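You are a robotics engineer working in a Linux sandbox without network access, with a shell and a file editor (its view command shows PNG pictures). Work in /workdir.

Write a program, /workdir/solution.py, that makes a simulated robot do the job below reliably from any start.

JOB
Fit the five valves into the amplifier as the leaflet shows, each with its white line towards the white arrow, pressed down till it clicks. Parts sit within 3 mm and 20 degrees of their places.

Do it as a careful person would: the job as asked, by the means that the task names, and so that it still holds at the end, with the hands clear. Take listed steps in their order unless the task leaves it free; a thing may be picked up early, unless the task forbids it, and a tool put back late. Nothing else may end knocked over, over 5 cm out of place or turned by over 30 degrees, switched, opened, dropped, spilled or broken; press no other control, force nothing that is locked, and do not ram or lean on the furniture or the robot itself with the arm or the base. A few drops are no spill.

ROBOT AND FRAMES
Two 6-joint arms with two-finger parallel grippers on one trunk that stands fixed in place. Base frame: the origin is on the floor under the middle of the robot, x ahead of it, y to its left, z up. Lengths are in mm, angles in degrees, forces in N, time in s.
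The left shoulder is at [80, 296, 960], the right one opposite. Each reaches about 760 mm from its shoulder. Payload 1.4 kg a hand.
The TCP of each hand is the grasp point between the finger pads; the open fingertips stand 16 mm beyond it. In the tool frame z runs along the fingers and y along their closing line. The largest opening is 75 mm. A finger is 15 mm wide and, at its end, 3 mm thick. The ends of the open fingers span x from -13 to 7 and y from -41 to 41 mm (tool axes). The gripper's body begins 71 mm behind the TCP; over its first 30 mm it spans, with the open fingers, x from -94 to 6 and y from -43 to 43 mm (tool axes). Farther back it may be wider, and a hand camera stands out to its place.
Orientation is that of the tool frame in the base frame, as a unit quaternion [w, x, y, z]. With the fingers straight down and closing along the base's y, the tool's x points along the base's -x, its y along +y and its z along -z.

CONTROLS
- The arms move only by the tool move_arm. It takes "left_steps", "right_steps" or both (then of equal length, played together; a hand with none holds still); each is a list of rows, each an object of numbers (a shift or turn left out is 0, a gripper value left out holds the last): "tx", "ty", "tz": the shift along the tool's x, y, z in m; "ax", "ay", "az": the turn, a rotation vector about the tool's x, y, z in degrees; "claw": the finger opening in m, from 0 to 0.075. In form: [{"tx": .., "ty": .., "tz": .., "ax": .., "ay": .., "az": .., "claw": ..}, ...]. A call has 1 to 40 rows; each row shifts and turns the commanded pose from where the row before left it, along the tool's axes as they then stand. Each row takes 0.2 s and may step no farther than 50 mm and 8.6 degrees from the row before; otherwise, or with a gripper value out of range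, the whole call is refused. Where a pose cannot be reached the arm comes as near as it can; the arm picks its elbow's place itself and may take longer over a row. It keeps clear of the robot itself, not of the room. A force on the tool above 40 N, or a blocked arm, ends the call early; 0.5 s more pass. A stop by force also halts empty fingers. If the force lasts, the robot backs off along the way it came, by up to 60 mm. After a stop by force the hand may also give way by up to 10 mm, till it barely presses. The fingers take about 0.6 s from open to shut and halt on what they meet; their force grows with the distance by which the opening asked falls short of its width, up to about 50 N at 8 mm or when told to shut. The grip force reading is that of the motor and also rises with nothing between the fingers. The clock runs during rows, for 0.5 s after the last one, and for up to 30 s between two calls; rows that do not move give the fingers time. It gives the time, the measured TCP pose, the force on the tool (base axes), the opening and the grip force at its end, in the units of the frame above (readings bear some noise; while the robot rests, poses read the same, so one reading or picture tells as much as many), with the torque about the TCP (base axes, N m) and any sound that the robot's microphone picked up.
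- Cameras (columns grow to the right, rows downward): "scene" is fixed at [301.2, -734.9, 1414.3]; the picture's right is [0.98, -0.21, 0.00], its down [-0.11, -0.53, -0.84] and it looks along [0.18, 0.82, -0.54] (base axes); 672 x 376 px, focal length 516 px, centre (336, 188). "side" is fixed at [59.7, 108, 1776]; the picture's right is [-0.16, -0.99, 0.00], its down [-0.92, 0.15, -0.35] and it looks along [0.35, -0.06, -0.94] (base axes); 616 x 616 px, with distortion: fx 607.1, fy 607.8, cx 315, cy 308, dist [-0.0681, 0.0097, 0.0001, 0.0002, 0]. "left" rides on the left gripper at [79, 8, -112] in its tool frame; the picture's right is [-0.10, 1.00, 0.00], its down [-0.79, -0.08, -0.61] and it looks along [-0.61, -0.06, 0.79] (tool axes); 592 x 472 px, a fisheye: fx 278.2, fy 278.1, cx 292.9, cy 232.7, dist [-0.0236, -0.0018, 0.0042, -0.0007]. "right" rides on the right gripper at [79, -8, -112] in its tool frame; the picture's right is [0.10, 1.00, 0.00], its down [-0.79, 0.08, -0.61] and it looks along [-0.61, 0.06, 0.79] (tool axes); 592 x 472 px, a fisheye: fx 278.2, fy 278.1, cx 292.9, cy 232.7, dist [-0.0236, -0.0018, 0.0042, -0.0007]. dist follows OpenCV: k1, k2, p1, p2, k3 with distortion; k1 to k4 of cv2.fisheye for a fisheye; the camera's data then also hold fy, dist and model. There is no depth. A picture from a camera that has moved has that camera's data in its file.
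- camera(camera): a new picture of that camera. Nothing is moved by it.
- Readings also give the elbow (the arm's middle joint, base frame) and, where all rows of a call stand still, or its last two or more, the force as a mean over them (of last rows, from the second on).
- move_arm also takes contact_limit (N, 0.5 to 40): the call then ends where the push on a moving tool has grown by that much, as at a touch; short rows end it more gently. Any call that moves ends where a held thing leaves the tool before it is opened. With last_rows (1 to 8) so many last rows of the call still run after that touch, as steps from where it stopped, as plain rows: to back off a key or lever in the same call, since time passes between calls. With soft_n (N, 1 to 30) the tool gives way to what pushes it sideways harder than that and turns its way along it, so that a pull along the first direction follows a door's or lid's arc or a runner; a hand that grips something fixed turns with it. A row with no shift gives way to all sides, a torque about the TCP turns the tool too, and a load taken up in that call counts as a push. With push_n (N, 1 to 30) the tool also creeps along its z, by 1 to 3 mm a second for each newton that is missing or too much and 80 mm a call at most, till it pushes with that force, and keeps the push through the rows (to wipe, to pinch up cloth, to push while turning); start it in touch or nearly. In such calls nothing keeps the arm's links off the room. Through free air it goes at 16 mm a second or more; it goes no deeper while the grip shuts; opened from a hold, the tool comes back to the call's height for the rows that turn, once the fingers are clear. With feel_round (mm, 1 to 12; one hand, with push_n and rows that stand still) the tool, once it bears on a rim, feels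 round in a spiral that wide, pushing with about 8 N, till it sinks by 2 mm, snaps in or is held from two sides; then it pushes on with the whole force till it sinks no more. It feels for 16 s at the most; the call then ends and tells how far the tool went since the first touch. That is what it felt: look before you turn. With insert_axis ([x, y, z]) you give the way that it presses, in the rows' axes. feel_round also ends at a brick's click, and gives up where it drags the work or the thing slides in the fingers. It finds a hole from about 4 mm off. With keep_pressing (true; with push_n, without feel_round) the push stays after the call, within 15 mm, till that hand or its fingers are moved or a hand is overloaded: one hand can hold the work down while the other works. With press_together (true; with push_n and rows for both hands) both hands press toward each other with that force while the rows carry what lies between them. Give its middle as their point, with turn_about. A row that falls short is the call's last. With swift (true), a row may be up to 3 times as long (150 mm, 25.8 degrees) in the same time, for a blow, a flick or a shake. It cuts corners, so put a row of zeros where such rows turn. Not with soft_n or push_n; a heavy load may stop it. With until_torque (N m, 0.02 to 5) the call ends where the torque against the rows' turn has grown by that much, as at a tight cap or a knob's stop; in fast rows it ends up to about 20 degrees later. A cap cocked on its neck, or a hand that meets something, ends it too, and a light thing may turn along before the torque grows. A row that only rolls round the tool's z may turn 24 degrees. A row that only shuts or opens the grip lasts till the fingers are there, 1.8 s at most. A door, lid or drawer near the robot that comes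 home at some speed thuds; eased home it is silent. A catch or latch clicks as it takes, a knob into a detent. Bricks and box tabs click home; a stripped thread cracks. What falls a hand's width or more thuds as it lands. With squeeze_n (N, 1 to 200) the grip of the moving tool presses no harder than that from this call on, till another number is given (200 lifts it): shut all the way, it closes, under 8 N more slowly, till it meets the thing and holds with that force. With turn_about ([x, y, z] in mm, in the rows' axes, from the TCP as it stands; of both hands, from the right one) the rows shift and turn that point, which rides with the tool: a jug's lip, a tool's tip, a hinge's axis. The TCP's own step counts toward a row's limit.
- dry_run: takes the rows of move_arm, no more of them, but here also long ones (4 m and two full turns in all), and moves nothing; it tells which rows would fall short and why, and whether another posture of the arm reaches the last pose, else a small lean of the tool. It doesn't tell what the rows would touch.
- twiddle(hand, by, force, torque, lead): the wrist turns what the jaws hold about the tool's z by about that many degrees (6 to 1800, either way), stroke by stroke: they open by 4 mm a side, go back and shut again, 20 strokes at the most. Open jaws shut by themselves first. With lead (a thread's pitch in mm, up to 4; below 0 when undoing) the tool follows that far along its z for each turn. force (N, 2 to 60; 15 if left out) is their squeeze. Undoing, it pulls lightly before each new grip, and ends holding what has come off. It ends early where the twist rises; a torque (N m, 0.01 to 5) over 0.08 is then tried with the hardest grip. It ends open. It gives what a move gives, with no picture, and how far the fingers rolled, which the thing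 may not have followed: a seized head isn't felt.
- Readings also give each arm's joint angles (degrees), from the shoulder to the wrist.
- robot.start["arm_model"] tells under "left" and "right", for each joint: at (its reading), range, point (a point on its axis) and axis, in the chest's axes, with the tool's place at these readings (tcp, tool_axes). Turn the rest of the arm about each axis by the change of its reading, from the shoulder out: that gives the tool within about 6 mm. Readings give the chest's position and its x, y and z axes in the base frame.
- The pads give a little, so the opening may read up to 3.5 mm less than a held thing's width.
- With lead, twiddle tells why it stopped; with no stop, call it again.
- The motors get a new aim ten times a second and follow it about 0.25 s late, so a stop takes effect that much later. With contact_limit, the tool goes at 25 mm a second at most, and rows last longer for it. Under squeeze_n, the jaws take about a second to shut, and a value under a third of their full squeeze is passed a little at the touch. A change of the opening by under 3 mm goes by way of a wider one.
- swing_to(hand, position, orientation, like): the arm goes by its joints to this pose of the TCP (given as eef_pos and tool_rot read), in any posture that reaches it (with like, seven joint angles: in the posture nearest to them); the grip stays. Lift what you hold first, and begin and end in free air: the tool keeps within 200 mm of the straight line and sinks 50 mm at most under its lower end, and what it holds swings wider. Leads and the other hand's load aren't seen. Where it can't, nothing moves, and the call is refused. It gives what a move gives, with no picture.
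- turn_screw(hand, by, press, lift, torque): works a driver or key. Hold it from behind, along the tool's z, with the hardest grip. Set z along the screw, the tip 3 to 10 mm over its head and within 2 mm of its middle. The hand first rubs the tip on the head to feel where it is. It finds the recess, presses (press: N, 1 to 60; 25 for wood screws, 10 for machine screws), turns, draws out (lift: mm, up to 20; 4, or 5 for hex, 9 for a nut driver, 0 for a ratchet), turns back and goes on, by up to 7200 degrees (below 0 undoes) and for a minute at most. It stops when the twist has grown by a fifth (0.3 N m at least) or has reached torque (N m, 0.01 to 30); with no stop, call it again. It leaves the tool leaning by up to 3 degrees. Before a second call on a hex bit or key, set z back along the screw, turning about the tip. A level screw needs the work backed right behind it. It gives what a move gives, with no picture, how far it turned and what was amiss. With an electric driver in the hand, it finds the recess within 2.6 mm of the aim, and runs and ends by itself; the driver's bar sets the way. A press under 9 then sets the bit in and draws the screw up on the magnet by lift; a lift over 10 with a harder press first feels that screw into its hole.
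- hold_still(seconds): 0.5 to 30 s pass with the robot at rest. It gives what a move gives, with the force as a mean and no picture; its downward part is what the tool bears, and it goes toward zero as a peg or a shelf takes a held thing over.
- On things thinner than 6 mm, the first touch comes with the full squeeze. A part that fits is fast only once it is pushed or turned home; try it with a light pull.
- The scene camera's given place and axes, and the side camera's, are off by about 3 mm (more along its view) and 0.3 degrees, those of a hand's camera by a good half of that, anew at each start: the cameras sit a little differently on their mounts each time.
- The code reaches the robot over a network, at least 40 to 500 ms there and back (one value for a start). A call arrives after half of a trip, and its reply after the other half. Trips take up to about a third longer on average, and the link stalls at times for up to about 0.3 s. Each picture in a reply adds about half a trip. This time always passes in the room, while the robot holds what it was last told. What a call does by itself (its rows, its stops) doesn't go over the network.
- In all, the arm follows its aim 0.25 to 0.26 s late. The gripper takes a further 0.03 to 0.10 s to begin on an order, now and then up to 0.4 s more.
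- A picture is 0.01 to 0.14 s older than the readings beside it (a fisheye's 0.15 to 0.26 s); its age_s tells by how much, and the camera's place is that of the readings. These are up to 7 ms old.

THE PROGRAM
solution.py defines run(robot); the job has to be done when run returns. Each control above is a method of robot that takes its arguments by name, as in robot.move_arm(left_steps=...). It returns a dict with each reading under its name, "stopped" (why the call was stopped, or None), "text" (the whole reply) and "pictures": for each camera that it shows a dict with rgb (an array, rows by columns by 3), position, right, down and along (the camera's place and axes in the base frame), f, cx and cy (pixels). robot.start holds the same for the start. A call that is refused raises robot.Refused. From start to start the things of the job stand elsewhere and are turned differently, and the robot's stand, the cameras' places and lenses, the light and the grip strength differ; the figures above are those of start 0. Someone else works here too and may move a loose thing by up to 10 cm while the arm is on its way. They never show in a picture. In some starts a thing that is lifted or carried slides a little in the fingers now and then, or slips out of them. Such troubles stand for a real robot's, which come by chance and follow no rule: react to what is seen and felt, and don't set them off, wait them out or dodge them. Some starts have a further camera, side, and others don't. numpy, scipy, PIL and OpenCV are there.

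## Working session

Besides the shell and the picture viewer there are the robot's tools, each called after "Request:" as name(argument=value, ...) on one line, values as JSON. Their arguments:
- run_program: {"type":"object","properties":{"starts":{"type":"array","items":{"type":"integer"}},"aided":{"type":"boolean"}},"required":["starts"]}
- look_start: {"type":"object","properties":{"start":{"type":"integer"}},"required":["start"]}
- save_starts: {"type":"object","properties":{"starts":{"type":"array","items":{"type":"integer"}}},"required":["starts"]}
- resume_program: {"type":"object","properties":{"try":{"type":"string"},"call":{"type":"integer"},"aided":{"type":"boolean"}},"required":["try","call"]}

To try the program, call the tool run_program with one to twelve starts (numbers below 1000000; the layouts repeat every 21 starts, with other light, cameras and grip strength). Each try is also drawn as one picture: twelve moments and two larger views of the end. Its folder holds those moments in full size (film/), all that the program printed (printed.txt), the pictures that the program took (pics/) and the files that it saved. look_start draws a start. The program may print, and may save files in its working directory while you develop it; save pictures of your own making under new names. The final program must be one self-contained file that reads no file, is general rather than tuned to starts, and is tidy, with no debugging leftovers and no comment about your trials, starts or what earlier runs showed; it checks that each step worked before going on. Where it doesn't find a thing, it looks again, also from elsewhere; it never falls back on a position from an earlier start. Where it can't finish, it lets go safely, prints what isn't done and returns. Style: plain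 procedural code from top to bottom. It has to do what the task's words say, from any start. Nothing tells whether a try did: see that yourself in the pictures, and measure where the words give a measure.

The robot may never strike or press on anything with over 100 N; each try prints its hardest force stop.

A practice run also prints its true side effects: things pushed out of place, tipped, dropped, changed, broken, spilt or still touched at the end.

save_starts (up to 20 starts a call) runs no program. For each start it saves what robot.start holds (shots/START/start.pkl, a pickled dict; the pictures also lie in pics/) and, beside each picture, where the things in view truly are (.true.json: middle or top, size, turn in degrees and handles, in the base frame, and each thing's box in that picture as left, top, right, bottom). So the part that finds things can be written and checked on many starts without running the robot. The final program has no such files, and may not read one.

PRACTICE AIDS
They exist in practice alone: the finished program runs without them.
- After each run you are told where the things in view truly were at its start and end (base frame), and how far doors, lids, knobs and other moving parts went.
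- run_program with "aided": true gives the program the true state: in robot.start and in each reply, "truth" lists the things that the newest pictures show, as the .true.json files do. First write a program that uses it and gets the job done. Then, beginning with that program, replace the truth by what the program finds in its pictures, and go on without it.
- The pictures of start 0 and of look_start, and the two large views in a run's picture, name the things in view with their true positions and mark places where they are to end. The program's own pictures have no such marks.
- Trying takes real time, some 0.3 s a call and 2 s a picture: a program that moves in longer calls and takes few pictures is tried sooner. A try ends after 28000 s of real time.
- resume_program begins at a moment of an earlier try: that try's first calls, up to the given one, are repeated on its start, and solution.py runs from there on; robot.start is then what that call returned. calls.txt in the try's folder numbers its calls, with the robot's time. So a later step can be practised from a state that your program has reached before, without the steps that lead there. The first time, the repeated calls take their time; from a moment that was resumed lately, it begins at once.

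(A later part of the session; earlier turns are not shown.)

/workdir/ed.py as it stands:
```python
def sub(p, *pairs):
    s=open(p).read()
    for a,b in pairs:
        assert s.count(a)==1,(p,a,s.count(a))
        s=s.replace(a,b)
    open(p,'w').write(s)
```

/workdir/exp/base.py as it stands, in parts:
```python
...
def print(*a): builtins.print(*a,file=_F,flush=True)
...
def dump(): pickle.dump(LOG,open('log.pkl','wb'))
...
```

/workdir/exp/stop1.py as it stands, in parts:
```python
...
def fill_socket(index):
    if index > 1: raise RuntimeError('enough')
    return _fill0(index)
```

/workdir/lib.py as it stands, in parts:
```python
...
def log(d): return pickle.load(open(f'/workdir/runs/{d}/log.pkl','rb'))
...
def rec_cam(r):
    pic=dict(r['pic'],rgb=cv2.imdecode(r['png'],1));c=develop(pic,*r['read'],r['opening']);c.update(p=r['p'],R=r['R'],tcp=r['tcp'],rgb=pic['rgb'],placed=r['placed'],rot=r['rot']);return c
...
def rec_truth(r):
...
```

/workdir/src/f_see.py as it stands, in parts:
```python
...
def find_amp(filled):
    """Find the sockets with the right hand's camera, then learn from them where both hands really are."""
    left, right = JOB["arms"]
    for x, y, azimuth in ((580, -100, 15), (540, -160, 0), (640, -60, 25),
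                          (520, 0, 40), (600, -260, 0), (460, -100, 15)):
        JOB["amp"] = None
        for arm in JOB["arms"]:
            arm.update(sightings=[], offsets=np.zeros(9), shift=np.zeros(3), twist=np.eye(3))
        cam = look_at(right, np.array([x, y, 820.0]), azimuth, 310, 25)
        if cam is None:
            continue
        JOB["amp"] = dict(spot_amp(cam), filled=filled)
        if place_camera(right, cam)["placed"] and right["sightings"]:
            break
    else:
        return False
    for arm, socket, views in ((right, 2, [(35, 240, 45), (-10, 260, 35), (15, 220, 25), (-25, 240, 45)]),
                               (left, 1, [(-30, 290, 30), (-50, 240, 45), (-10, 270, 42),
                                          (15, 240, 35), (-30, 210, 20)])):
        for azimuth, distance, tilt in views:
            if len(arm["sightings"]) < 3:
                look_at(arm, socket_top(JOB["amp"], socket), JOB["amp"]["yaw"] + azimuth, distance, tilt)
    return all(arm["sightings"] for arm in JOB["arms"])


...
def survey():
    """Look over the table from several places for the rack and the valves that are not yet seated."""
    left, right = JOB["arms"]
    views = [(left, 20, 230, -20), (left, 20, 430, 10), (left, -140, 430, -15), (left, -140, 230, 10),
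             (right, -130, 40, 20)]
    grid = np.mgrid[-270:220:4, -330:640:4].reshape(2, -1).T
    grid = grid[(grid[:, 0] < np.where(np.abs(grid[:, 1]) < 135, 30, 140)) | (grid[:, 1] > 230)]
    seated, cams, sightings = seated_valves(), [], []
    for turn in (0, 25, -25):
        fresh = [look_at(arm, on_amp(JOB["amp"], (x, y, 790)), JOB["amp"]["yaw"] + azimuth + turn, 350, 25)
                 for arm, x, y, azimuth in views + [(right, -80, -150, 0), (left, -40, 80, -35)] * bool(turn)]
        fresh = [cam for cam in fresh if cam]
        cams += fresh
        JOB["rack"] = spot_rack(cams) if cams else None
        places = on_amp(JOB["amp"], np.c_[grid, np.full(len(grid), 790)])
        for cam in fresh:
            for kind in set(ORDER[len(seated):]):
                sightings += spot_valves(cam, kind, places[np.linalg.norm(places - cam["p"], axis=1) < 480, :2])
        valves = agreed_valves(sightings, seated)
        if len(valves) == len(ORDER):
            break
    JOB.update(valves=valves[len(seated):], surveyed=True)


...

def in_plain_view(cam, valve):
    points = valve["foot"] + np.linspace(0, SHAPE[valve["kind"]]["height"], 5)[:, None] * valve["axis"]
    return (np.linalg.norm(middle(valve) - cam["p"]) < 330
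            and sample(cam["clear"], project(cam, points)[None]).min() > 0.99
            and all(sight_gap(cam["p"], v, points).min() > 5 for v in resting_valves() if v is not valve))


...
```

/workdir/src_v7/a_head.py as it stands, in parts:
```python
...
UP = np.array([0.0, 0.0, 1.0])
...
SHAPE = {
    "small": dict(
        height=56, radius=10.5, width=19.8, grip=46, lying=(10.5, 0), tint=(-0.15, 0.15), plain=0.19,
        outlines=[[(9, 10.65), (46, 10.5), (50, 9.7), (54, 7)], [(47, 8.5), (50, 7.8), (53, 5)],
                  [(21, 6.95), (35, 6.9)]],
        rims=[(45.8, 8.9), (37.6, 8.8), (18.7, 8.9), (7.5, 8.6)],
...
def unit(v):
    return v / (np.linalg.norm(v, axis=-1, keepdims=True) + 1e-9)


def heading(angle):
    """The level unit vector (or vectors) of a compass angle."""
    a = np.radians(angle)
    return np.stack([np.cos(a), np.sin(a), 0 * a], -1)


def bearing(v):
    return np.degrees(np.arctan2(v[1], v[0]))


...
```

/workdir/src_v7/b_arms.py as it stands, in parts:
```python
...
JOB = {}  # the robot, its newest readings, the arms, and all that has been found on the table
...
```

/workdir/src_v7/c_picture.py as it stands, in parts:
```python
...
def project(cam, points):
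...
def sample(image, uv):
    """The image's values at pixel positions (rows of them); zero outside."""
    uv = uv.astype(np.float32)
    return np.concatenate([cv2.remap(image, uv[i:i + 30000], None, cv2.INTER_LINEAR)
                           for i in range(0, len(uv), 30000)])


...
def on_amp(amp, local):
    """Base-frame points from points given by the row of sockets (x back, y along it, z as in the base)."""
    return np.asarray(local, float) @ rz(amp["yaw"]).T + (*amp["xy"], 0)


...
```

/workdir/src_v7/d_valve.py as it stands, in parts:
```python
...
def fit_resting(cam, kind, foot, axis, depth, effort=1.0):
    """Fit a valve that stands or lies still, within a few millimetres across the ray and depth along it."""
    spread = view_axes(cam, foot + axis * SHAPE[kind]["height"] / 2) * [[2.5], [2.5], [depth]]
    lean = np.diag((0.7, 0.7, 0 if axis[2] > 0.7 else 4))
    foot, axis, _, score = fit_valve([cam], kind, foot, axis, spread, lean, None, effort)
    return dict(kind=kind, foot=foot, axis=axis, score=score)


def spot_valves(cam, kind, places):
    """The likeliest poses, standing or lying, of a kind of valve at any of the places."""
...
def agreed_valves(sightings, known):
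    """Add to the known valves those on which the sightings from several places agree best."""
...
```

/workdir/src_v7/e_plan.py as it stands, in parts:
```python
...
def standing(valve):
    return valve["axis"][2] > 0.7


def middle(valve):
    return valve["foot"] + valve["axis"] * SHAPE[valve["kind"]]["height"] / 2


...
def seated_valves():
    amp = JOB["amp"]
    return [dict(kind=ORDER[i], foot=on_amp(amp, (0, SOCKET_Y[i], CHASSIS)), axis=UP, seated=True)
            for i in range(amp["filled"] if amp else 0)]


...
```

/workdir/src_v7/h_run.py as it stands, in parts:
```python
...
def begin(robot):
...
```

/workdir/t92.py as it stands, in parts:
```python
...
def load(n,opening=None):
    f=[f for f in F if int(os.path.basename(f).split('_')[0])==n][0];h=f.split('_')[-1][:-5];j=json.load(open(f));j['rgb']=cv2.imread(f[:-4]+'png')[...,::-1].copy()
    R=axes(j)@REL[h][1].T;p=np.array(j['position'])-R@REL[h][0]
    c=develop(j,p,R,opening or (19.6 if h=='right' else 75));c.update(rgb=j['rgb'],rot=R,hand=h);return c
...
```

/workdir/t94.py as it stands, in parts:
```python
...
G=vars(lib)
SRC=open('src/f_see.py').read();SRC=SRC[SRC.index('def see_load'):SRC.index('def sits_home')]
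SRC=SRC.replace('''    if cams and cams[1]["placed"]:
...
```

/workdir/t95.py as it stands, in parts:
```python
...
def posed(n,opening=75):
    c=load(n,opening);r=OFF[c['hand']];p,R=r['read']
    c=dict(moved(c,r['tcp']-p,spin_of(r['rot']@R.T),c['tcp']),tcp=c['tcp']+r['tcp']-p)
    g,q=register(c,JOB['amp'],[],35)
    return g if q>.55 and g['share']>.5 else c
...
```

View /workdir/m.png

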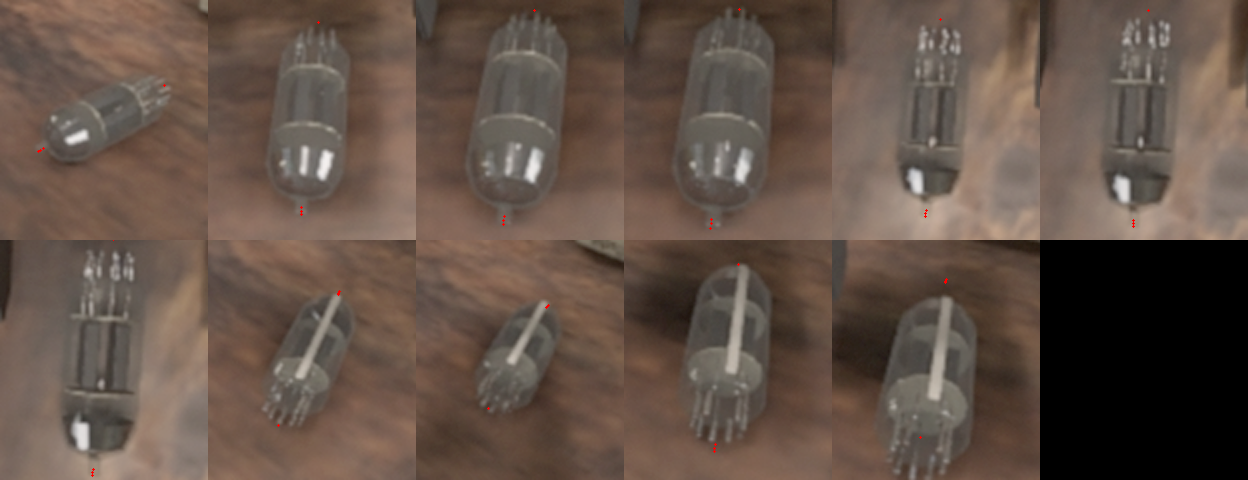

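```bash
cd /workdir && cat > t96.py <<'EOF'
from t92 import *
O=pickle.load(open('t95.pkl','rb'))
TOP={373:176,377:176,383:176,386:176,417:-71,420:-71,441:-71,518:22,822:22,826:22,829:22}
def stripes(cam,centre,axis,zs,d,how):
    across=unit(np.cross(axis,centre-cam['p']));pts=centre+zs[:,None,None]*axis+np.linspace(-6,6,25)[:,None]*across
    l,c,r=[sample(cam['light'],project(cam,pts+s*d*across)) for s in (-1,0,1)]
    e=np.abs(2*c-l-r)
    return np.median(e) if how==0 else np.minimum(e,.15).mean() if how==1 else np.log(e+.01).mean()
np.set_printoptions(precision=2)
for n,c,a,b in O:
    row=[]
    for v in (a,b):
        s=1 if v['axis']@heading(TOP[n])>0 else -1;ax=s*v['axis'];m=middle(v)
        for zs,d,how in ((np.arange(14,27.),1.2,0),(np.arange(14,27.),1.2,1),(np.arange(18,28.),1.2,1),(np.arange(14,27.),.8,1)):
            row.append(np.log(stripes(c,m,ax,-zs,d,how)/stripes(c,m,ax,zs,d,how)))
    print(n,np.array(row),'outline %.2f'%((a['score']-b['score'])*(1 if a['axis']@heading(TOP[n])>0 else -1)))
# standing small valves of other runs, seen from the side
R=[]
for d in ('031_start245','031_start242','031_start201','030_start241','030_start233','030_start238'):
    for r in log(d):
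        if 'inspect' in r['by'] or 'pick_up' in r['by'] and not r['load']:
            T=[v for v in rec_truth(r) if v['kind']=='small' and v['foot'][2]<765 and np.linalg.norm(v['centre']-r['p'])<260]
            if T:
                c=rec_cam(r);v=fit_resting(c,'small',T[0]['foot'],UP,4)
                if v['score']>.35: R.append([np.log(stripes(c,middle(v),UP,-zs,dd,how)/stripes(c,middle(v),UP,zs,dd,how)) for zs,dd,how in ((np.arange(14,27.),1.2,0),(np.arange(14,27.),1.2,1),(np.arange(18,28.),1.2,1),(np.arange(14,27.),.8,1))])
R=np.array(R);print(len(R),np.percentile(R,[0,10,50],axis=0))
EOF
OMP_NUM_THREADS=1 python3 t96.py
```

```text
373 [-0.79 -0.29 -0.07 -0.61 -0.82 -0.33 -0.14 -0.64] outline 0.04
377 [-0.99 -0.18  0.03 -0.31 -0.88 -0.13  0.08 -0.26] outline 0.08
383 [-0.51 -0.09  0.11 -0.27 -0.42 -0.04  0.16 -0.22] outline 0.09
386 [-0.93 -0.24  0.01 -0.43 -0.7  -0.2   0.06 -0.38] outline 0.11
417 [1.19 0.43 0.2  0.52 1.15 0.39 0.19 0.49] outline 0.08
420 [1.14 0.39 0.22 0.52 0.93 0.35 0.21 0.46] outline 0.12
441 [0.89 0.31 0.2  0.4  0.8  0.26 0.18 0.37] outline 0.12
518 [-0.08  0.01  0.01 -0.01 -0.12  0.04  0.06  0.01] outline 0.02
822 [-0.21 -0.04  0.   -0.13 -0.12 -0.07 -0.02 -0.18] outline 0.01
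826 [-0.01  0.05  0.1   0.15  0.11  0.13  0.2   0.18] outline -0.01
829 [-0.34 -0.11 -0.02 -0.14  0.15  0.09  0.12  0.13] outline -0.05
17 [[-1.72 -1.04 -0.95 -1.46]
 [-1.2  -0.64 -0.49 -0.93]
 [-0.45 -0.1  -0.06 -0.22]]
```

```bash
cd /workdir && python3 - <<'EOF'
from ed import sub
sub('src/f_see.py',('''def in_plain_view(cam, valve):''','''def check_ends(cam, valve):
    """Tell the ends of a lying small valve apart, which look alike from afar. A dome that faces the camera shows
    well, so in doubt it faces away."""
    half, ray = SHAPE[valve["kind"]]["height"] / 2, unit(middle(valve) - cam["p"])
    ways = (valve["axis"], -valve["axis"])
    fits = [fit_resting(cam, valve["kind"], middle(valve) - half * axis, axis, 3) for axis in ways]
    best = max(fits, key=lambda fit: fit["score"] + 0.02 * fit["axis"] @ ray)
    valve.update(foot=best["foot"], axis=best["axis"], hints=0)


def in_plain_view(cam, valve):'''),('''        return False
    others = [v for v in JOB["valves"]''','''        return False
    if valve["kind"] == "small" and not standing(valve):
        check_ends(cam, valve)
    others = [v for v in JOB["valves"]'''))
EOF
cat > t97.py <<'EOF'
from t95 import *
from multiprocessing import Pool
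grid = np.mgrid[-270:220:4, -330:640:4].reshape(2, -1).T
grid = grid[(grid[:, 0] < np.where(np.abs(grid[:, 1]) < 135, 30, 140)) | (grid[:, 1] > 230)]
places = on_amp(JOB["amp"], np.c_[grid, np.full(len(grid), 790)])
def one(n):
    c=posed(n);return n,c['hand'],np.linalg.norm(c['p']-(381,-69,772)),sum((spot_valves(c,k,places[np.linalg.norm(places - c["p"], axis=1) < 480, :2]) for k in ('small','power','rectifier')),[])
if __name__=='__main__':
    N=[int(os.path.basename(f).split('_')[0]) for f in F];O=Pool(2).map(one,[n for n in N if 535<n<580]);S=[];pickle.dump(O,open('t97.pkl','wb'))
    for i,(n,h,d,s) in enumerate(O):
        print(n,h[0],'%.0f'%d,[(*middle(v)[:2].round().astype(int).tolist(),'s' if standing(v) else round(bearing(v['axis'])),round(float(v['score']),2)) for v in s if v['kind']=='small']);S+=s
        if i in (4,len(O)-1): print('  =>',[(v['kind'][:2],*middle(v)[:2].round().astype(int).tolist(),standing(v)) for v in agreed_valves(S,seated_valves())])
EOF
OMP_NUM_THREADS=1 python3 t97.py | sed 's/np.True_/S/g; s/np.False_/L/g'
```

```text
536 l 373 [(305, -153, 's', 0.31), (303, -175, 84, 0.35), (301, -208, 89, 0.36), (302, -176, -94, 0.35)]
539 l 433 [(546, 471, 's', 0.31), (581, 207, 's', 0.3), (389, 294, 's', 0.34), (602, 205, 164, 0.34), (604, 205, -15, 0.31)]
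542 l 502 []
545 l 388 [(248, 349, 's', 0.34), (297, -152, -90, 0.33), (387, -70, 24, 0.34), (385, -70, -156, 0.34), (298, -159, 93, 0.3)]
550 r 374 [(333, 153, 's', 0.34), (382, -69, -159, 0.3)]
  => [('sm', 520, -46, S), ('po', 320, 121, S), ('re', 554, 197, S), ('po', 382, 309, S)]
556 l 327 []
559 l 363 [(567, 471, 179, 0.33), (553, 472, 4, 0.32)]
562 l 376 [(250, 360, 's', 0.31), (585, 212, 's', 0.34), (262, 396, 71, 0.31), (262, 394, -111, 0.33)]
565 l 377 [(252, 335, 's', 0.32), (398, 329, 's', 0.3), (387, -69, 24, 0.37), (386, -68, -158, 0.35), (297, -152, -90, 0.33)]
570 r 383 [(511, -56, 's', 0.33)]
573 r 462 [(268, -116, 's', 0.34), (385, -64, 18, 0.35), (384, -65, -160, 0.33)]
579 l 305 [(262, -166, 's', 0.35), (542, 195, 's', 0.31), (293, -414, -96, 0.35), (296, -391, -98, 0.35), (295, -417, 82, 0.32), (297, -151, -90, 0.32)]
  => [('sm', 520, -46, S), ('po', 381, 309, S), ('re', 557, 210, S), ('po', 317, 127, S)]
```

```bash
cd /workdir && python3 - <<'EOF'
from ed import sub
sub('src/f_see.py',('''    """Look over the table from several places for the rack and the valves that are not yet seated."""
''','''    """Look over the table from several places for the rack and the valves that are not yet seated. While one is
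    missing, look again from other sides, and more closely round the amplifier, where it may have fallen."""
'''),('''    views = [(left, 20, 230, -20), (left, 20, 430, 10), (left, -140, 430, -15), (left, -140, 230, 10),
             (right, -130, 40, 20)]
''','''    views = [(left, 20, 230, -20, 350), (left, 20, 430, 10, 350), (left, -140, 430, -15, 350),
             (left, -140, 230, 10, 350), (right, -130, 40, 20, 350)]
    closer = [(right, -140, 60, 25, 260), (right, -140, -40, 10, 260), (right, -90, -150, 0, 260),
              (left, -40, 80, -35, 280), (left, -130, 160, -20, 260)]
'''),('''JOB["amp"]["yaw"] + azimuth + turn, 350, 25)
                 for arm, x, y, azimuth in views + [(right, -80, -150, 0), (left, -40, 80, -35)] * bool(turn)]''',
'''JOB["amp"]["yaw"] + azimuth + turn, distance, 25)
                 for arm, x, y, azimuth, distance in views + closer * bool(turn)]'''))
EOF
cat > exp/resume1.py <<'EOF'

def run(robot):
    begin(robot)
    for arm in JOB["arms"]: arm["adrift"] = True
    find_amp(1); survey(); print(fill_socket(1))
EOF
./build.sh exp/resume1.py exp/dbg.py; awk '($2>722&&$2<745)||($2>1008&&$2<1018)' runs/032_start259/calls.txt | tr '\n' ';'
```

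```text
1624 solution.py
322 723.2 s move_arm;323 726.2 s move_arm;324 726.6 s camera;325 729.7 s move_arm;326 736.1 s move_arm;327 737.2 s move_arm;328 742.5 s move_arm;329 742.8 s camera;477 1009.2 s move_arm;478 1011.4 s move_arm;479 1012.9 s move_arm;480 1015.7 s move_arm;481 1016.0 s camera;
```

```bash
cd /workdir && ls && ls src exp runs | head -100 && cat build.sh && cat exp/resume1.py && diff -r src src_v7
```

```text
build.sh
e1.py
ed.py
edges.py
exp
ins.py
kin.py
lib.py
lint.py
log.txt
m.png
m1.png
m_a.txt
m_b.txt
m_leaf.png
m_scene.png
m_side.png
mock.py
mont.py
pics
reg4.py
runs
shots
sm.sh
solution.py
solution_v7_final.py
src
src_v1
src_v2
src_v3
src_v4
src_v5
src_v6
src_v7
start0
summ.py
summ2.py
summ3.py
t1.pkl
t1.py
t10.py
t11.py
t12.py
t13.py
t14.py
t15.py
t16.pkl
t16.py
t17.pkl
t17.py
t18.py
t19.py
t2.py
t20.py
t21.py
t22.py
t23.py
t24.py
t25.py
t26.py
t27.pkl
t27.py
t28.py
t29.py
t3.py
t30.py
t31.pkl
t31.py
t32.py
t33.pkl
t33.py
t34.py
t35.py
t36.py
t37.py
t38.py
t39.py
t4.py
t40.py
t41.py
t42.py
t43.py
t44.py
t45.py
t46.py
t47.py
t48.py
t49.py
t5.py
t50.py
t51.pkl
t51.py
t52.py
t53.py
t54.py
t55.py
t56.py
t57.pkl
t57.py
t58.py
t59.py
t6.py
t60.py
t61.py
t62.py
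t63.pkl
t63.py
t64.py
t65.py
t66.py
t67.py
t68.py
t69.py
t7.py
t70.pkl
t70.py
t71.py
t72.pkl
t72.py
t73.py
t74.py
t75.py
t76.py
t77.py
t78.py
t79.py
t8.py
t80.py
t81.npy
t81.py
t82.pkl
t82.py
t83.py
t84.pkl
t84.py
t85.py
t86.py
t87.py
t88.py
t89.py
t9.pkl
t9.py
t90.py
t91.py
t92.py
t93.pkl
t93.py
t94.pkl
t94.py
t95.pkl
t95.py
t96.py
t97.pkl
t97.py
vis.py
exp:
aid.py
base.py
cam0.py
dbg.py
e1.py
e10.py
e11.py
e12.py
e2.py
e21.py
e3.py
e30.py
e31.py
e4.py
e5.py
e6.py
e7.py
e8.py
e9.py
kin0.py
resume1.py
stop1.py

runs:
003_start0
004_start1
004_start3
004_start6
004_start7
005_start3
005_start6
005_start7
006_start0
006_start4
007_start4
008_start4
009_start4
010_start16
011_start3
012_start3
013_start16
014_start42
014_start45
014_start47
014_start48
014_start50
014_start52
014_start60
014_start61
015_start63
015_start66
015_start79
016_start67
016_start68
017_start70
017_start72
017_start76
017_start80
018_start64
018_start82
019_start84
019_start89
019_start90
019_start94
019_start98
020_start105
020_start106
020_start115
021_start106
022_start126
022_start127
022_start129
022_start136
023_start0
023_start1
023_start3
024_start1
024_start3
025_start170
025_start171
025_start172
025_start173
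025_start174
025_start179
025_start183
025_start186
026_start172
026_start186
026_start196
026_start197
026_start198
026_start201
026_start202
026_start203
026_start205
026_start206
026_start208
026_start209
027_start172
#!/bin/bash
# ./build.sh [extra files, appended in order]
cd /workdir; cat src/[a-z]_*.py "$@" > solution.py; python3 -c "compile(open('solution.py').read(),'s','exec')" && wc -l solution.py

def run(robot):
    begin(robot)
    for arm in JOB["arms"]: arm["adrift"] = True
    find_amp(1); survey(); print(fill_socket(1))
diff -r src/f_see.py src_v7/f_see.py
84,85c84
<     """Look over the table from several places for the rack and the valves that are not yet seated. While one is
<     missing, look again from other sides, and more closely round the amplifier, where it may have fallen."""
---
>     """Look over the table from several places for the rack and the valves that are not yet seated."""
87,90c86,87
<     views = [(left, 20, 230, -20, 350), (left, 20, 430, 10, 350), (left, -140, 430, -15, 350),
<              (left, -140, 230, 10, 350), (right, -130, 40, 20, 350)]
<     closer = [(right, -140, 60, 25, 260), (right, -140, -40, 10, 260), (right, -90, -150, 0, 260),
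<               (left, -40, 80, -35, 280), (left, -130, 160, -20, 260)]
---
>     views = [(left, 20, 230, -20), (left, 20, 430, 10), (left, -140, 430, -15), (left, -140, 230, 10),
>              (right, -130, 40, 20)]
95,96c92,93
<         fresh = [look_at(arm, on_amp(JOB["amp"], (x, y, 790)), JOB["amp"]["yaw"] + azimuth + turn, distance, 25)
<                  for arm, x, y, azimuth, distance in views + closer * bool(turn)]
---
>         fresh = [look_at(arm, on_amp(JOB["amp"], (x, y, 790)), JOB["amp"]["yaw"] + azimuth + turn, 350, 25)
>                  for arm, x, y, azimuth in views + [(right, -80, -150, 0), (left, -40, 80, -35)] * bool(turn)]
138,147d134
< def check_ends(cam, valve):
<     """Tell the ends of a lying small valve apart, which look alike from afar. A dome that faces the camera shows
<     well, so in doubt it faces away."""
<     half, ray = SHAPE[valve["kind"]]["height"] / 2, unit(middle(valve) - cam["p"])
<     ways = (valve["axis"], -valve["axis"])
<     fits = [fit_resting(cam, valve["kind"], middle(valve) - half * axis, axis, 3) for axis in ways]
<     best = max(fits, key=lambda fit: fit["score"] + 0.02 * fit["axis"] @ ray)
<     valve.update(foot=best["foot"], axis=best["axis"], hints=0)
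< 
< 
163,164d149
<     if valve["kind"] == "small" and not standing(valve):
<         check_ends(cam, valve)
198d182
<     rings = [socket_hull(JOB["amp"], i) for i in range(JOB["amp"]["filled"], len(ORDER))]
200c184
<         hide(masked, rings[:1])  # the rims of empty sockets would pass for the valve's
---
>         hide(masked, [socket_hull(JOB["amp"], JOB["amp"]["filled"])])  # its rims would pass for the valve's
218d201
<         hide(cams[1], rings)
```

```bash
cd /workdir && ./build.sh exp/resume1.py exp/dbg.py && cat src/f_see.py && cat exp/dbg.py
```

```text
1624 solution.py


# ---------------------------------------------------------------- looking

def picture_of(arm):
    picture = JOB["robot"].camera(camera=arm["hand"])["pictures"][arm["hand"]]
    (p0, R0), (p, R) = read_pose(arm), true_pose(arm)
    cam = moved(develop(picture, p0, R0, reading(arm, "gripper_width")), p - p0, spin_of(R @ R0.T), p0)
    there, attitude = true_pose(other(arm))
    parts = [part @ attitude.T + there for part in hand_parts(reading(other(arm), "gripper_width"))]
    hide(cam, [part for part in parts if ((part - cam["p"]) @ cam["R"][:, 2]).min() > 0])
    return dict(cam, tcp=p, placed=False)


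def place_camera(arm, cam):
    """With the amplifier in plain view, correct the camera's and the hand's pose by it, and note the sighting."""
    amp, known = JOB["amp"], len(arm["sightings"]) > 2
    eye = min((cam["p"] - socket_top(amp, i) for i in range(len(ORDER))), key=np.linalg.norm)
    telling = np.linalg.norm(eye) < np.clip(2.4 * eye[2], 230, 340)  # from afar or low down, distance is misjudged
    if known and not telling and not other(arm)["load"]:
        return cam
    valves = resting_valves() + [dict(a["load"], foot=held_pose(a)[0], axis=held_pose(a)[1])
                                 for a in JOB["arms"] if a["load"]]
    fitted, quality = register(cam, amp, valves, 15 if arm["shift"].any() else 35 if len(arm["sightings"]) > 1 else 60)
    shift, twist = fitted["tcp"] - cam["tcp"], fitted["R"] @ cam["R"].T
    # The more a fit would change a pose that is well known, the better it has to be.
    change = max(np.linalg.norm(shift) / 20, np.linalg.norm(spin_of(twist)) / 6) if known else 1
    if change > 1 or quality < 0.4 + 0.1 * change:
        return cam
    arm.update(shift=arm["shift"] + shift, twist=twist @ arm["twist"])
    if fitted["share"] > 0.5 and (telling or not known) and not arm["pressing"]:
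        q, (p, R), back = read_joints(arm), true_pose(arm), rz(-amp["yaw"])
        arm["sightings"] = [s for s in arm["sightings"] if np.abs(s[0] - q).max() > 8]
        arm["sightings"].append((q, back @ (p - (*amp["xy"], 0)), back @ R))
    return dict(fitted, placed=True)


def look(arm):
    return place_camera(arm, picture_of(arm))


def look_at(arm, target, azimuth, distance, tilt):
    """Take the hand to a view of the target; None if it cannot get there."""
    if JOB["amp"]:
        calibrate()
    pose = view_pose(arm, target, azimuth, distance, tilt)
    if pose is None or not (other(arm)["load"] or park(other(arm))) or not travel(arm, *pose):
        return None
    return look(arm) if JOB["amp"] else picture_of(arm)


def find_amp(filled):
    """Find the sockets with the right hand's camera, then learn from them where both hands really are."""
    left, right = JOB["arms"]
    for x, y, azimuth in ((580, -100, 15), (540, -160, 0), (640, -60, 25),
                          (520, 0, 40), (600, -260, 0), (460, -100, 15)):
        JOB["amp"] = None
        for arm in JOB["arms"]:
            arm.update(sightings=[], offsets=np.zeros(9), shift=np.zeros(3), twist=np.eye(3))
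        cam = look_at(right, np.array([x, y, 820.0]), azimuth, 310, 25)
        if cam is None:
            continue
        JOB["amp"] = dict(spot_amp(cam), filled=filled)
        if place_camera(right, cam)["placed"] and right["sightings"]:
            break
    else:
        return False
    for arm, socket, views in ((right, 2, [(35, 240, 45), (-10, 260, 35), (15, 220, 25), (-25, 240, 45)]),
                               (left, 1, [(-30, 290, 30), (-50, 240, 45), (-10, 270, 42),
                                          (15, 240, 35), (-30, 210, 20)])):
        for azimuth, distance, tilt in views:
            if len(arm["sightings"]) < 3:
                look_at(arm, socket_top(JOB["amp"], socket), JOB["amp"]["yaw"] + azimuth, distance, tilt)
    return all(arm["sightings"] for arm in JOB["arms"])


def amp_in_place():
    views = (look_at(JOB["arms"][1], socket_top(JOB["amp"], 2), JOB["amp"]["yaw"] + turn, 260, 35)
             for turn in (15, -10, 35))
    return any(cam and cam["placed"] for cam in views)


def survey():
    """Look over the table from several places for the rack and the valves that are not yet seated. While one is
    missing, look again from other sides, and more closely round the amplifier, where it may have fallen."""
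    left, right = JOB["arms"]
    views = [(left, 20, 230, -20, 350), (left, 20, 430, 10, 350), (left, -140, 430, -15, 350),
             (left, -140, 230, 10, 350), (right, -130, 40, 20, 350)]
    closer = [(right, -140, 60, 25, 260), (right, -140, -40, 10, 260), (right, -90, -150, 0, 260),
              (left, -40, 80, -35, 280), (left, -130, 160, -20, 260)]
    grid = np.mgrid[-270:220:4, -330:640:4].reshape(2, -1).T
    grid = grid[(grid[:, 0] < np.where(np.abs(grid[:, 1]) < 135, 30, 140)) | (grid[:, 1] > 230)]
    seated, cams, sightings = seated_valves(), [], []
    for turn in (0, 25, -25):
        fresh = [look_at(arm, on_amp(JOB["amp"], (x, y, 790)), JOB["amp"]["yaw"] + azimuth + turn, distance, 25)
                 for arm, x, y, azimuth, distance in views + closer * bool(turn)]
        fresh = [cam for cam in fresh if cam]
        cams += fresh
        JOB["rack"] = spot_rack(cams) if cams else None
        places = on_amp(JOB["amp"], np.c_[grid, np.full(len(grid), 790)])
        for cam in fresh:
            for kind in set(ORDER[len(seated):]):
                sightings += spot_valves(cam, kind, places[np.linalg.norm(places - cam["p"], axis=1) < 480, :2])
        valves = agreed_valves(sightings, seated)
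        if len(valves) == len(ORDER):
            break
    JOB.update(valves=valves[len(seated):], surveyed=True)


def see_valve(cam, valve, reach, depth):
    """Find a resting valve again, up to reach across and depth along the camera's ray from where it was,
    and note what shows of its white line."""
    kind, half = valve["kind"], SHAPE[valve["kind"]]["height"] / 2
    across, upwards, ray = view_axes(cam, middle(valve))
    # What seems higher in the picture is farther away rather than off its floor.
    away = upwards * (reach, reach, min(reach, 9)) * (reach, reach, min(reach, 9))
    tall = np.sqrt(away @ upwards)
    shifts = np.array([a * across + b * away / tall ** 2
                       for a in np.arange(-reach, reach + 1, 2) for b in np.arange(-tall, tall + 1, 2)])
    axes = UP[None] if standing(valve) else lying_axes(kind, bearing(valve["axis"]) + np.arange(-12, 13, 6))
    scores = np.array([rough_scores(cam, kind, middle(valve) - half * axis + shifts, axis) for axis in axes])
    way, i = np.unravel_index((scores - 0.0015 * np.linalg.norm(shifts, axis=1)).argmax(), scores.shape)
    found = fit_resting(cam, kind, middle(valve) - half * axes[way] + shifts[i], axes[way], depth)
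    if found["score"] < 0.27:
        return False
    valve.update(foot=found["foot"], axis=found["axis"])
    lines, evidence = line_evidence(cam, kind, valve["foot"], valve["axis"])
    if evidence.max() > SHAPE[kind]["plain"]:
        valve.update(line=lines[evidence.argmax()], sure=True)
    elif not valve["sure"]:
        # Not being plain to see, the line faces away; only from above does its end on the top show well.
        weight = 1 if ray @ valve["axis"] < -0.85 else 0.3
        valve["hints"] = valve["hints"] + weight * evidence - 0.15 * np.maximum(-lines @ ray, 0.4)
        valve["line"] = lines[valve["hints"].argmax()]
    return True


def check_ends(cam, valve):
    """Tell the ends of a lying small valve apart, which look alike from afar. A dome that faces the camera shows
    well, so in doubt it faces away."""
    half, ray = SHAPE[valve["kind"]]["height"] / 2, unit(middle(valve) - cam["p"])
    ways = (valve["axis"], -valve["axis"])
    fits = [fit_resting(cam, valve["kind"], middle(valve) - half * axis, axis, 3) for axis in ways]
    best = max(fits, key=lambda fit: fit["score"] + 0.02 * fit["axis"] @ ray)
    valve.update(foot=best["foot"], axis=best["axis"], hints=0)


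def in_plain_view(cam, valve):
    points = valve["foot"] + np.linspace(0, SHAPE[valve["kind"]]["height"], 5)[:, None] * valve["axis"]
    return (np.linalg.norm(middle(valve) - cam["p"]) < 330
            and sample(cam["clear"], project(cam, points)[None]).min() > 0.99
            and all(sight_gap(cam["p"], v, points).min() > 5 for v in resting_valves() if v is not valve))


def inspect(arm, valve, azimuth, from_top):
    """Take a close look at a valve and its neighbours; False if they are not where they were."""
    for turn in (0, 30, -30):
        cam = look_at(arm, middle(valve), azimuth + turn, 215, 34 - abs(turn) / 4)
        if cam and see_valve(cam, valve, 24, 3) and wrong_colour(cam, valve) < 0.15:
            break
    else:
        return False
    if valve["kind"] == "small" and not standing(valve):
        check_ends(cam, valve)
    others = [v for v in JOB["valves"] if v is not valve and in_plain_view(cam, v)]
    if not all([see_valve(cam, v, 20, 3) for v in others]) and not JOB["surveyed"]:
        return False
    if from_top and standing(valve) and not valve["sure"]:
        cam = look_at(arm, grip_point(valve), azimuth, 190, 5)
        if cam:
            see_valve(cam, valve, 12, 1)
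    return True


def holding(arm):
    return arm["load"] is not None and reading(arm, "gripper_width") > SHAPE[arm["load"]["kind"]]["width"] - SQUEEZE + 2


def held_pose(arm):
    p, R = true_pose(arm)
    foot, axis, line = arm["grasp"]
    return p + R @ foot, R @ axis, R @ line


def note_grasp(arm, foot, axis, line):
    p, R = true_pose(arm)
    arm["grasp"] = ((foot - p) @ R, axis @ R, unit(line - (line @ axis) * axis) @ R)


def see_load(arm, watched=False):
    """Measure how the valve sits in the fingers, where it may have slid; False if it is not seen there. One camera
    judges distance and forward lean poorly, so at the socket the other hand's looks on, and the fits are pooled."""
    if not holding(arm):
        return False
    cam, kind, shape = look(arm), arm["load"]["kind"], SHAPE[arm["load"]["kind"]]
    (foot0, axis0, line0), (p, R) = held_pose(arm), true_pose(arm)
    views, masked = view_axes(cam, p), dict(cam)
    rings = [socket_hull(JOB["amp"], i) for i in range(JOB["amp"]["filled"], len(ORDER))]
    if watched:
        hide(masked, rings[:1])  # the rims of empty sockets would pass for the valve's
    kept = fit_valve([masked], kind, foot0, axis0, views * [[1.5], [1.5], [0.4]], views * [[0.5], [2], [2]], line0)
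    slid = fit_valve([masked], kind, foot0, axis0, R.T * [[6], [1.5], [6]], R.T * [[1], [8], [1]], line0)
    has_slid = slid[3] > max(kept[3] + 0.05 + np.linalg.norm(slid[0] - foot0) / 250, 0.3)
    foot, axis, line, score = slid if has_slid else kept
    if score < 0.2:
        return False
    lines, evidence = line_evidence(cam, kind, foot, axis)
    if evidence.max() > shape["plain"]:
        line, arm["load"]["sure"] = line if lines[evidence.argmax()] @ line > 0.98 else lines[evidence.argmax()], True
    elif facing(cam, foot, axis, line) > 0.75 and evidence[lines @ line > 0.98].max() < shape["plain"] - 0.14:
        # The line is not where it should be. A small valve's may be too dim to see; a big one's must face away.
        line, arm["load"]["sure"] = line if kind == "small" else -line, False
    shift = views[:2] @ (foot - foot0 + shape["height"] / 2 * (axis - axis0))
    if np.linalg.norm(shift) > 1.5 or line @ line0 < 0.98:
        arm["fits"] = []
    cams = [cam, look(other(arm))] if watched and cam["placed"] else []
    if cams and cams[1]["placed"]:
        hide(cams[1], rings)
        foot, axis, line, _ = fit_valve(cams, kind, foot, axis, views * [[1.5], [1.5], [2]],
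                                        views * [[2.6], [2], [2]], line)
        arm["fits"] = arm["fits"][-8:] + [np.array([foot - p, axis, line]) @ R]
        foot, axis, line = np.median(arm["fits"], 0) @ R.T + [p, 0 * p, 0 * p]
    note_grasp(arm, foot, unit(axis), line)
    return True


def sits_home(arm, valve):
    """Whether a valve that has clicked and been let go still stands right down in its socket, turned the right way."""
    kind, verdict = valve["kind"], True
    for turn in (None, 0, 25):
        cam = look(arm) if turn is None else look_at(arm, middle(valve), JOB["amp"]["yaw"] + turn, 200, 40)
        if cam and cam["placed"]:
            foot, axis, _, score = fit_valve([cam], kind, valve["foot"], UP,
                                             np.diag((0.6, 0.6, 3)), np.eye(3), valve["line"])
            lines, evidence = line_evidence(cam, kind, foot, axis)
            verdict = score > 0.25 and foot[2] < CHASSIS + 3 and lines[evidence.argmax()] @ valve["line"] > 0.95
            if verdict:
                break
    return verdict


# ======== development hooks (not part of the final program)
import re, pickle, builtins, traceback, time
np.set_printoptions(precision=1, suppress=True, linewidth=200)
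_F = open('log.txt', 'w'); _LOG = []; _TRUTH = {}; _DEPTH = [0]
def say(*a): builtins.print('%6.1f' % JOB['readings']['time_s'], ' ' * _DEPTH[0], *a, file=_F, flush=True)
_KN = {'small': 'small', 'brown': 'power', 'tall ': 'rectifier'}
def _note(r):
    _TRUTH['last'] = r.get('truth') or []
def true_valve(kind, centre):
    T = [t for t in _TRUTH.get('last', []) if t['name'].endswith('valve') and _KN[t['name'][:5]] == kind]
    return min(T, key=lambda t: np.linalg.norm(np.array(t['centre']) - centre + amp_error())) if T else None
def amp_error():
    if 'amp' not in _TRUTH or not JOB['amp']: return np.zeros(3)
    return np.r_[JOB['amp']['xy'] - _TRUTH['amp'], 0]
def to_world(p):
    return on_amp(JOB['amp'], np.array(p) - (*_TRUTH['amp'], 0))
class _Spy:
    def __init__(s, robot): s.r = robot; s.start = robot.start; s.Refused = robot.Refused; _note(robot.start)
    def __getattr__(s, name):
        def f(**k):
            r = getattr(s.r, name)(**k)
            if name == 'camera':
                _note(r); _TRUTH['picture'] = r['pictures'][k['camera']]
                for t in _TRUTH['last']:
                    if t['name'] == 'valve amplifier': _TRUTH['amp'] = np.array(t['centre'][:2]) - (22.7, 0)
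            else:
                if r.get('stopped'): say('STOP', r['stopped'])
                if r.get('heard'): say('HEARD', r['heard'])
                odd = [l for l in r['text'].splitlines() if not re.match(r'(time_s|left_|right_|chest|heard|truth|left joints allow|right joints allow)', l)]
                if odd and odd != _TRUTH.get('odd'): say('TEXT', name, ' | '.join(odd)[:600])
                _TRUTH['odd'] = odd
            return r
        return f
def _record(arm, cam):
    fr = [f.name for f in traceback.extract_stack() if not f.name.startswith('_') and f.name not in ('look', 'run', '<module>')][-3:]
    pic = dict(_TRUTH['picture']); rgb = pic.pop('rgb')
    _LOG.append(dict(n=len(_LOG), by=fr, hand=arm['hand'], png=cv2.imencode('.png', rgb)[1], pic=pic, read=read_pose(arm), opening=reading(arm, 'gripper_width'),
        p=cam['p'], R=cam['R'], tcp=cam['tcp'], rot=true_pose(arm)[1], placed=cam['placed'], share=cam.get('share'), amp=dict(JOB['amp']) if JOB['amp'] else None, trueamp=_TRUTH.get('amp'),
        truth=[t for t in _TRUTH['last'] if 'valve' in t['name']], load=arm['load'] and arm['load']['kind'], grasp=arm.get('grasp'), t=JOB['readings']['time_s'],
        valves=[{k: v[k] for k in ('kind', 'foot', 'axis', 'line', 'seated')} for v in JOB['valves']], filled=JOB['amp'] and JOB['amp']['filled'], rack=JOB['rack']))
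_register = register
def register(cam, amp, valves, reach):
    c, q = _register(cam, amp, valves, reach)
    _TRUTH['reg'] = 'reg%d q%.2f s%.2f %s %s' % (reach, q, c.get('share', 0), c['tcp'] - cam['tcp'], spin_of(c['R'] @ cam['R'].T))
    return c, q
_place_camera = place_camera
def place_camera(arm, cam):
    _TRUTH['reg'] = ''
    c = _place_camera(arm, cam); _record(arm, c); say('pic', len(_LOG) - 1, arm['hand'][0], c['tcp'], _TRUTH['reg']); return c
def _short(x):
    if isinstance(x, dict): return x.get('hand') or (x['kind'], x['foot']) if 'hand' in x or 'kind' in x else '.'
    if isinstance(x, np.ndarray) and x.shape == (3, 3): return 'az%.0f/t%.0f' % (wrap(bearing(x[:, 1]) - 90), np.degrees(np.arccos(-x[2, 2])))
    if isinstance(x, (tuple, list)): return [_short(y) for y in x] if len(x) < 5 else '..'
    if isinstance(x, np.ndarray): return str(x) if x.size < 7 else '..'
    return round(float(x), 1) if isinstance(x, float) else x
def _trace(name):
    g = globals()[name]
    def _f(*a, **k):
        say(name, *[_short(x) for x in a]); _DEPTH[0] += 1
        try: r = g(*a, **k)
        finally: _DEPTH[0] -= 1
        if r is not True and r is not None: say(name, '->', _short(r))
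        if name == 'survey': say('VALVES', [(v['kind'][:2], middle(v).round().tolist(), 's' if standing(v) else 'L') for v in JOB['valves']], JOB['rack'])
        return r
    globals()[name] = _f
_fit_valve = fit_valve
def fit_valve(*a, **k):
    r = _fit_valve(*a, **k); _TRUTH.setdefault('scores', []).append(round(float(r[3]), 2)); return r
def _vs(kind, foot, axis, line):
    c = foot + axis * SHAPE[kind]['height'] / 2; t = true_valve(kind, c)
    if not t or 'amp' not in _TRUTH: return ''
    return 'err %s tilt %d z %d dyaw %s' % (c - to_world(t['centre']), t['tilt'], t['foot_top_z'][0], '?' if line is None else round(wrap(bearing(line) - t['yaw'] + 90 - JOB['amp']['yaw'])))
_see_load, _see_valve = see_load, see_valve
def see_load(arm, watched=False):
    _TRUTH['scores'] = []; r = _see_load(arm, watched)
    if not arm['load']: return r
    f, a, l = held_pose(arm)
    say('load' if r else 'LOAD FAILED', f - socket_top(JOB['amp'], min(JOB['amp']['filled'], 4)), 'ax', np.degrees(a[:2]), 'ln %.0f' % wrap(bearing(l) - 180 - JOB['amp']['yaw']), _TRUTH['scores'], 'g', arm['grasp'][0], 'w', reading(arm, 'gripper_width'), _vs(arm['load']['kind'], f, a, l))
    return r
def see_valve(cam, valve, reach, depth):
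    _TRUTH['scores'] = []; r = _see_valve(cam, valve, reach, depth)
    say('see' if r else 'SEE FAILED', valve['kind'][:2], valve['foot'], np.degrees(valve['axis'][:2]), _TRUTH['scores'], valve['sure'], _vs(valve['kind'], valve['foot'], valve['axis'], valve['line']))
    return r
_run = run
def run(robot):
    for n in ('find_amp amp_in_place survey advance inspect plan plan_staging plan_insert pick_up put_down touch_down insert land press_home let_go free_hand sits_home fill_socket').split():
        if n in globals(): _trace(n)
    _g = press
    def _p(arm, p, R, force):
        r = _g(arm, p, R, force); say('press', force, 'bend %.0f' % np.linalg.norm(spin_of(arm['aim'][1] @ read_pose(arm)[1].T)), true_pose(arm)[0] - p, spin_of(true_pose(arm)[1] @ R.T), reading(arm, 'ft_force')); return r
    globals()['press'] = _p
    t0 = time.time()
    try: _run(_Spy(robot))
    except Exception: builtins.print(traceback.format_exc()[-900:]); say(traceback.format_exc())
    say('END real', round(time.time() - t0), [a['offsets'] for a in JOB['arms']], JOB['amp'])
    pickle.dump(_LOG, open('log.pkl', 'wb'))
```

Request:
resume_program(try="032_start259", call=323, aided=true)

```text
start 259: the program ran to its end; ended at 1201 s after 209 calls; force stops 0; side effects: none; picture: runs/034_start259/film.png
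truly, at the start (base frame, mm): small preamp valve middle [397.0, 117.0, 809.0], turned -65.0 degrees; small preamp valve middle [397.0, 227.0, 809.0], turned -120.0 degrees; brown based power valve middle [326.0, 117.0, 803.0], turned -40.0 degrees; brown based power valve middle [388.0, 305.0, 803.0], turned 160.0 degrees; tall rectifier valve middle [563.0, 195.0, 814.0], turned -19.0 degrees; valve rack middle [442.0, 175.0, 774.0], turned -90.0 degrees; valve amplifier middle [550.0, -150.0, 815.0], turned -90.0 degrees; memory stick middle [595.0, 335.0, 764.0], turned 70.0 degrees; computer mouse middle [147.0, 593.0, 783.0], turned 8.0 degrees; mouse button middle [135.0, 616.0, 794.0], slid to -0.0 (shut 0.0, open 1.0); scroll wheel middle [147.0, 629.0, 786.0], turned to 0.0 degrees (shut 0.0, open 360.0)
truly, at the end (base frame, mm): small preamp valve middle [528.0, -92.0, 841.0], turned -90.0 degrees; small preamp valve middle [528.0, -50.0, 841.0], turned -91.0 degrees; brown based power valve middle [326.0, 117.0, 803.0], turned -40.0 degrees; brown based power valve middle [388.0, 305.0, 803.0], turned 160.0 degrees; tall rectifier valve middle [563.0, 195.0, 814.0], turned -19.0 degrees; valve amplifier middle [550.0, -150.0, 815.0], turned -90.0 degrees; valve rack middle [442.0, 175.0, 774.0], turned -90.0 degrees; amplifier leaflet middle [775.0, -90.0, 893.0], turned -90.0 degrees; drive pedal footswitch middle [594.0, -365.0, 806.0], slid to -0.0 (shut 0.0, open 2.0); drive gain knob middle [666.0, -348.0, 803.0], turned to 135.0 degrees (shut 0.0, open 270.0); drive pedal middle [630.0, -365.0, 778.0], turned -90.0 degrees; drive tone knob middle [666.0, -382.0, 803.0], turned to 135.0 degrees (shut 0.0, open 270.0); patch lead plug middle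 [699.0, -381.0, 778.0], turned -90.0 degrees; memory stick middle [595.0, 335.0, 764.0], turned 70.0 degrees; echo pedal footswitch middle [594.0, -485.0, 806.0], slid to -0.0 (shut 0.0, open 2.0); echo time knob middle [666.0, -468.0, 803.0], turned to 135.0 degrees (shut 0.0, open 270.0)
truly, parts that move: mouse button slides from 0 (shut) to 1 (open) mm: -0 at the start, -0 to -0 on the way, -0 at the end; scroll wheel turns from 0 (shut) to 360 (open) degrees: 0 at the start, 0 to 0 on the way, 0 at the end; drive pedal footswitch slides from 0 (shut) to 2 (open) mm: -0 at the start, -0 to -0 on the way, -0 at the end; drive gain knob turns from 0 (shut) to 270 (open) degrees: 135 at the start, 135 to 135 on the way, 135 at the end; drive tone knob turns from 0 (shut) to 270 (open) degrees: 135 at the start, 135 to 135 on the way, 135 at the end; echo pedal footswitch slides from 0 (shut) to 2 (open) mm: -0 at the start, -0 to -0 on the way, -0 at the end; echo time knob turns from 0 (shut) to 270 (open) degrees: 135 at the start, 135 to 135 on the way, 135 at the end; echo mix knob turns from 0 (shut) to 270 (open) degrees: 135 at the start, 135 to 135 on the way, 135 at the end
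True
```

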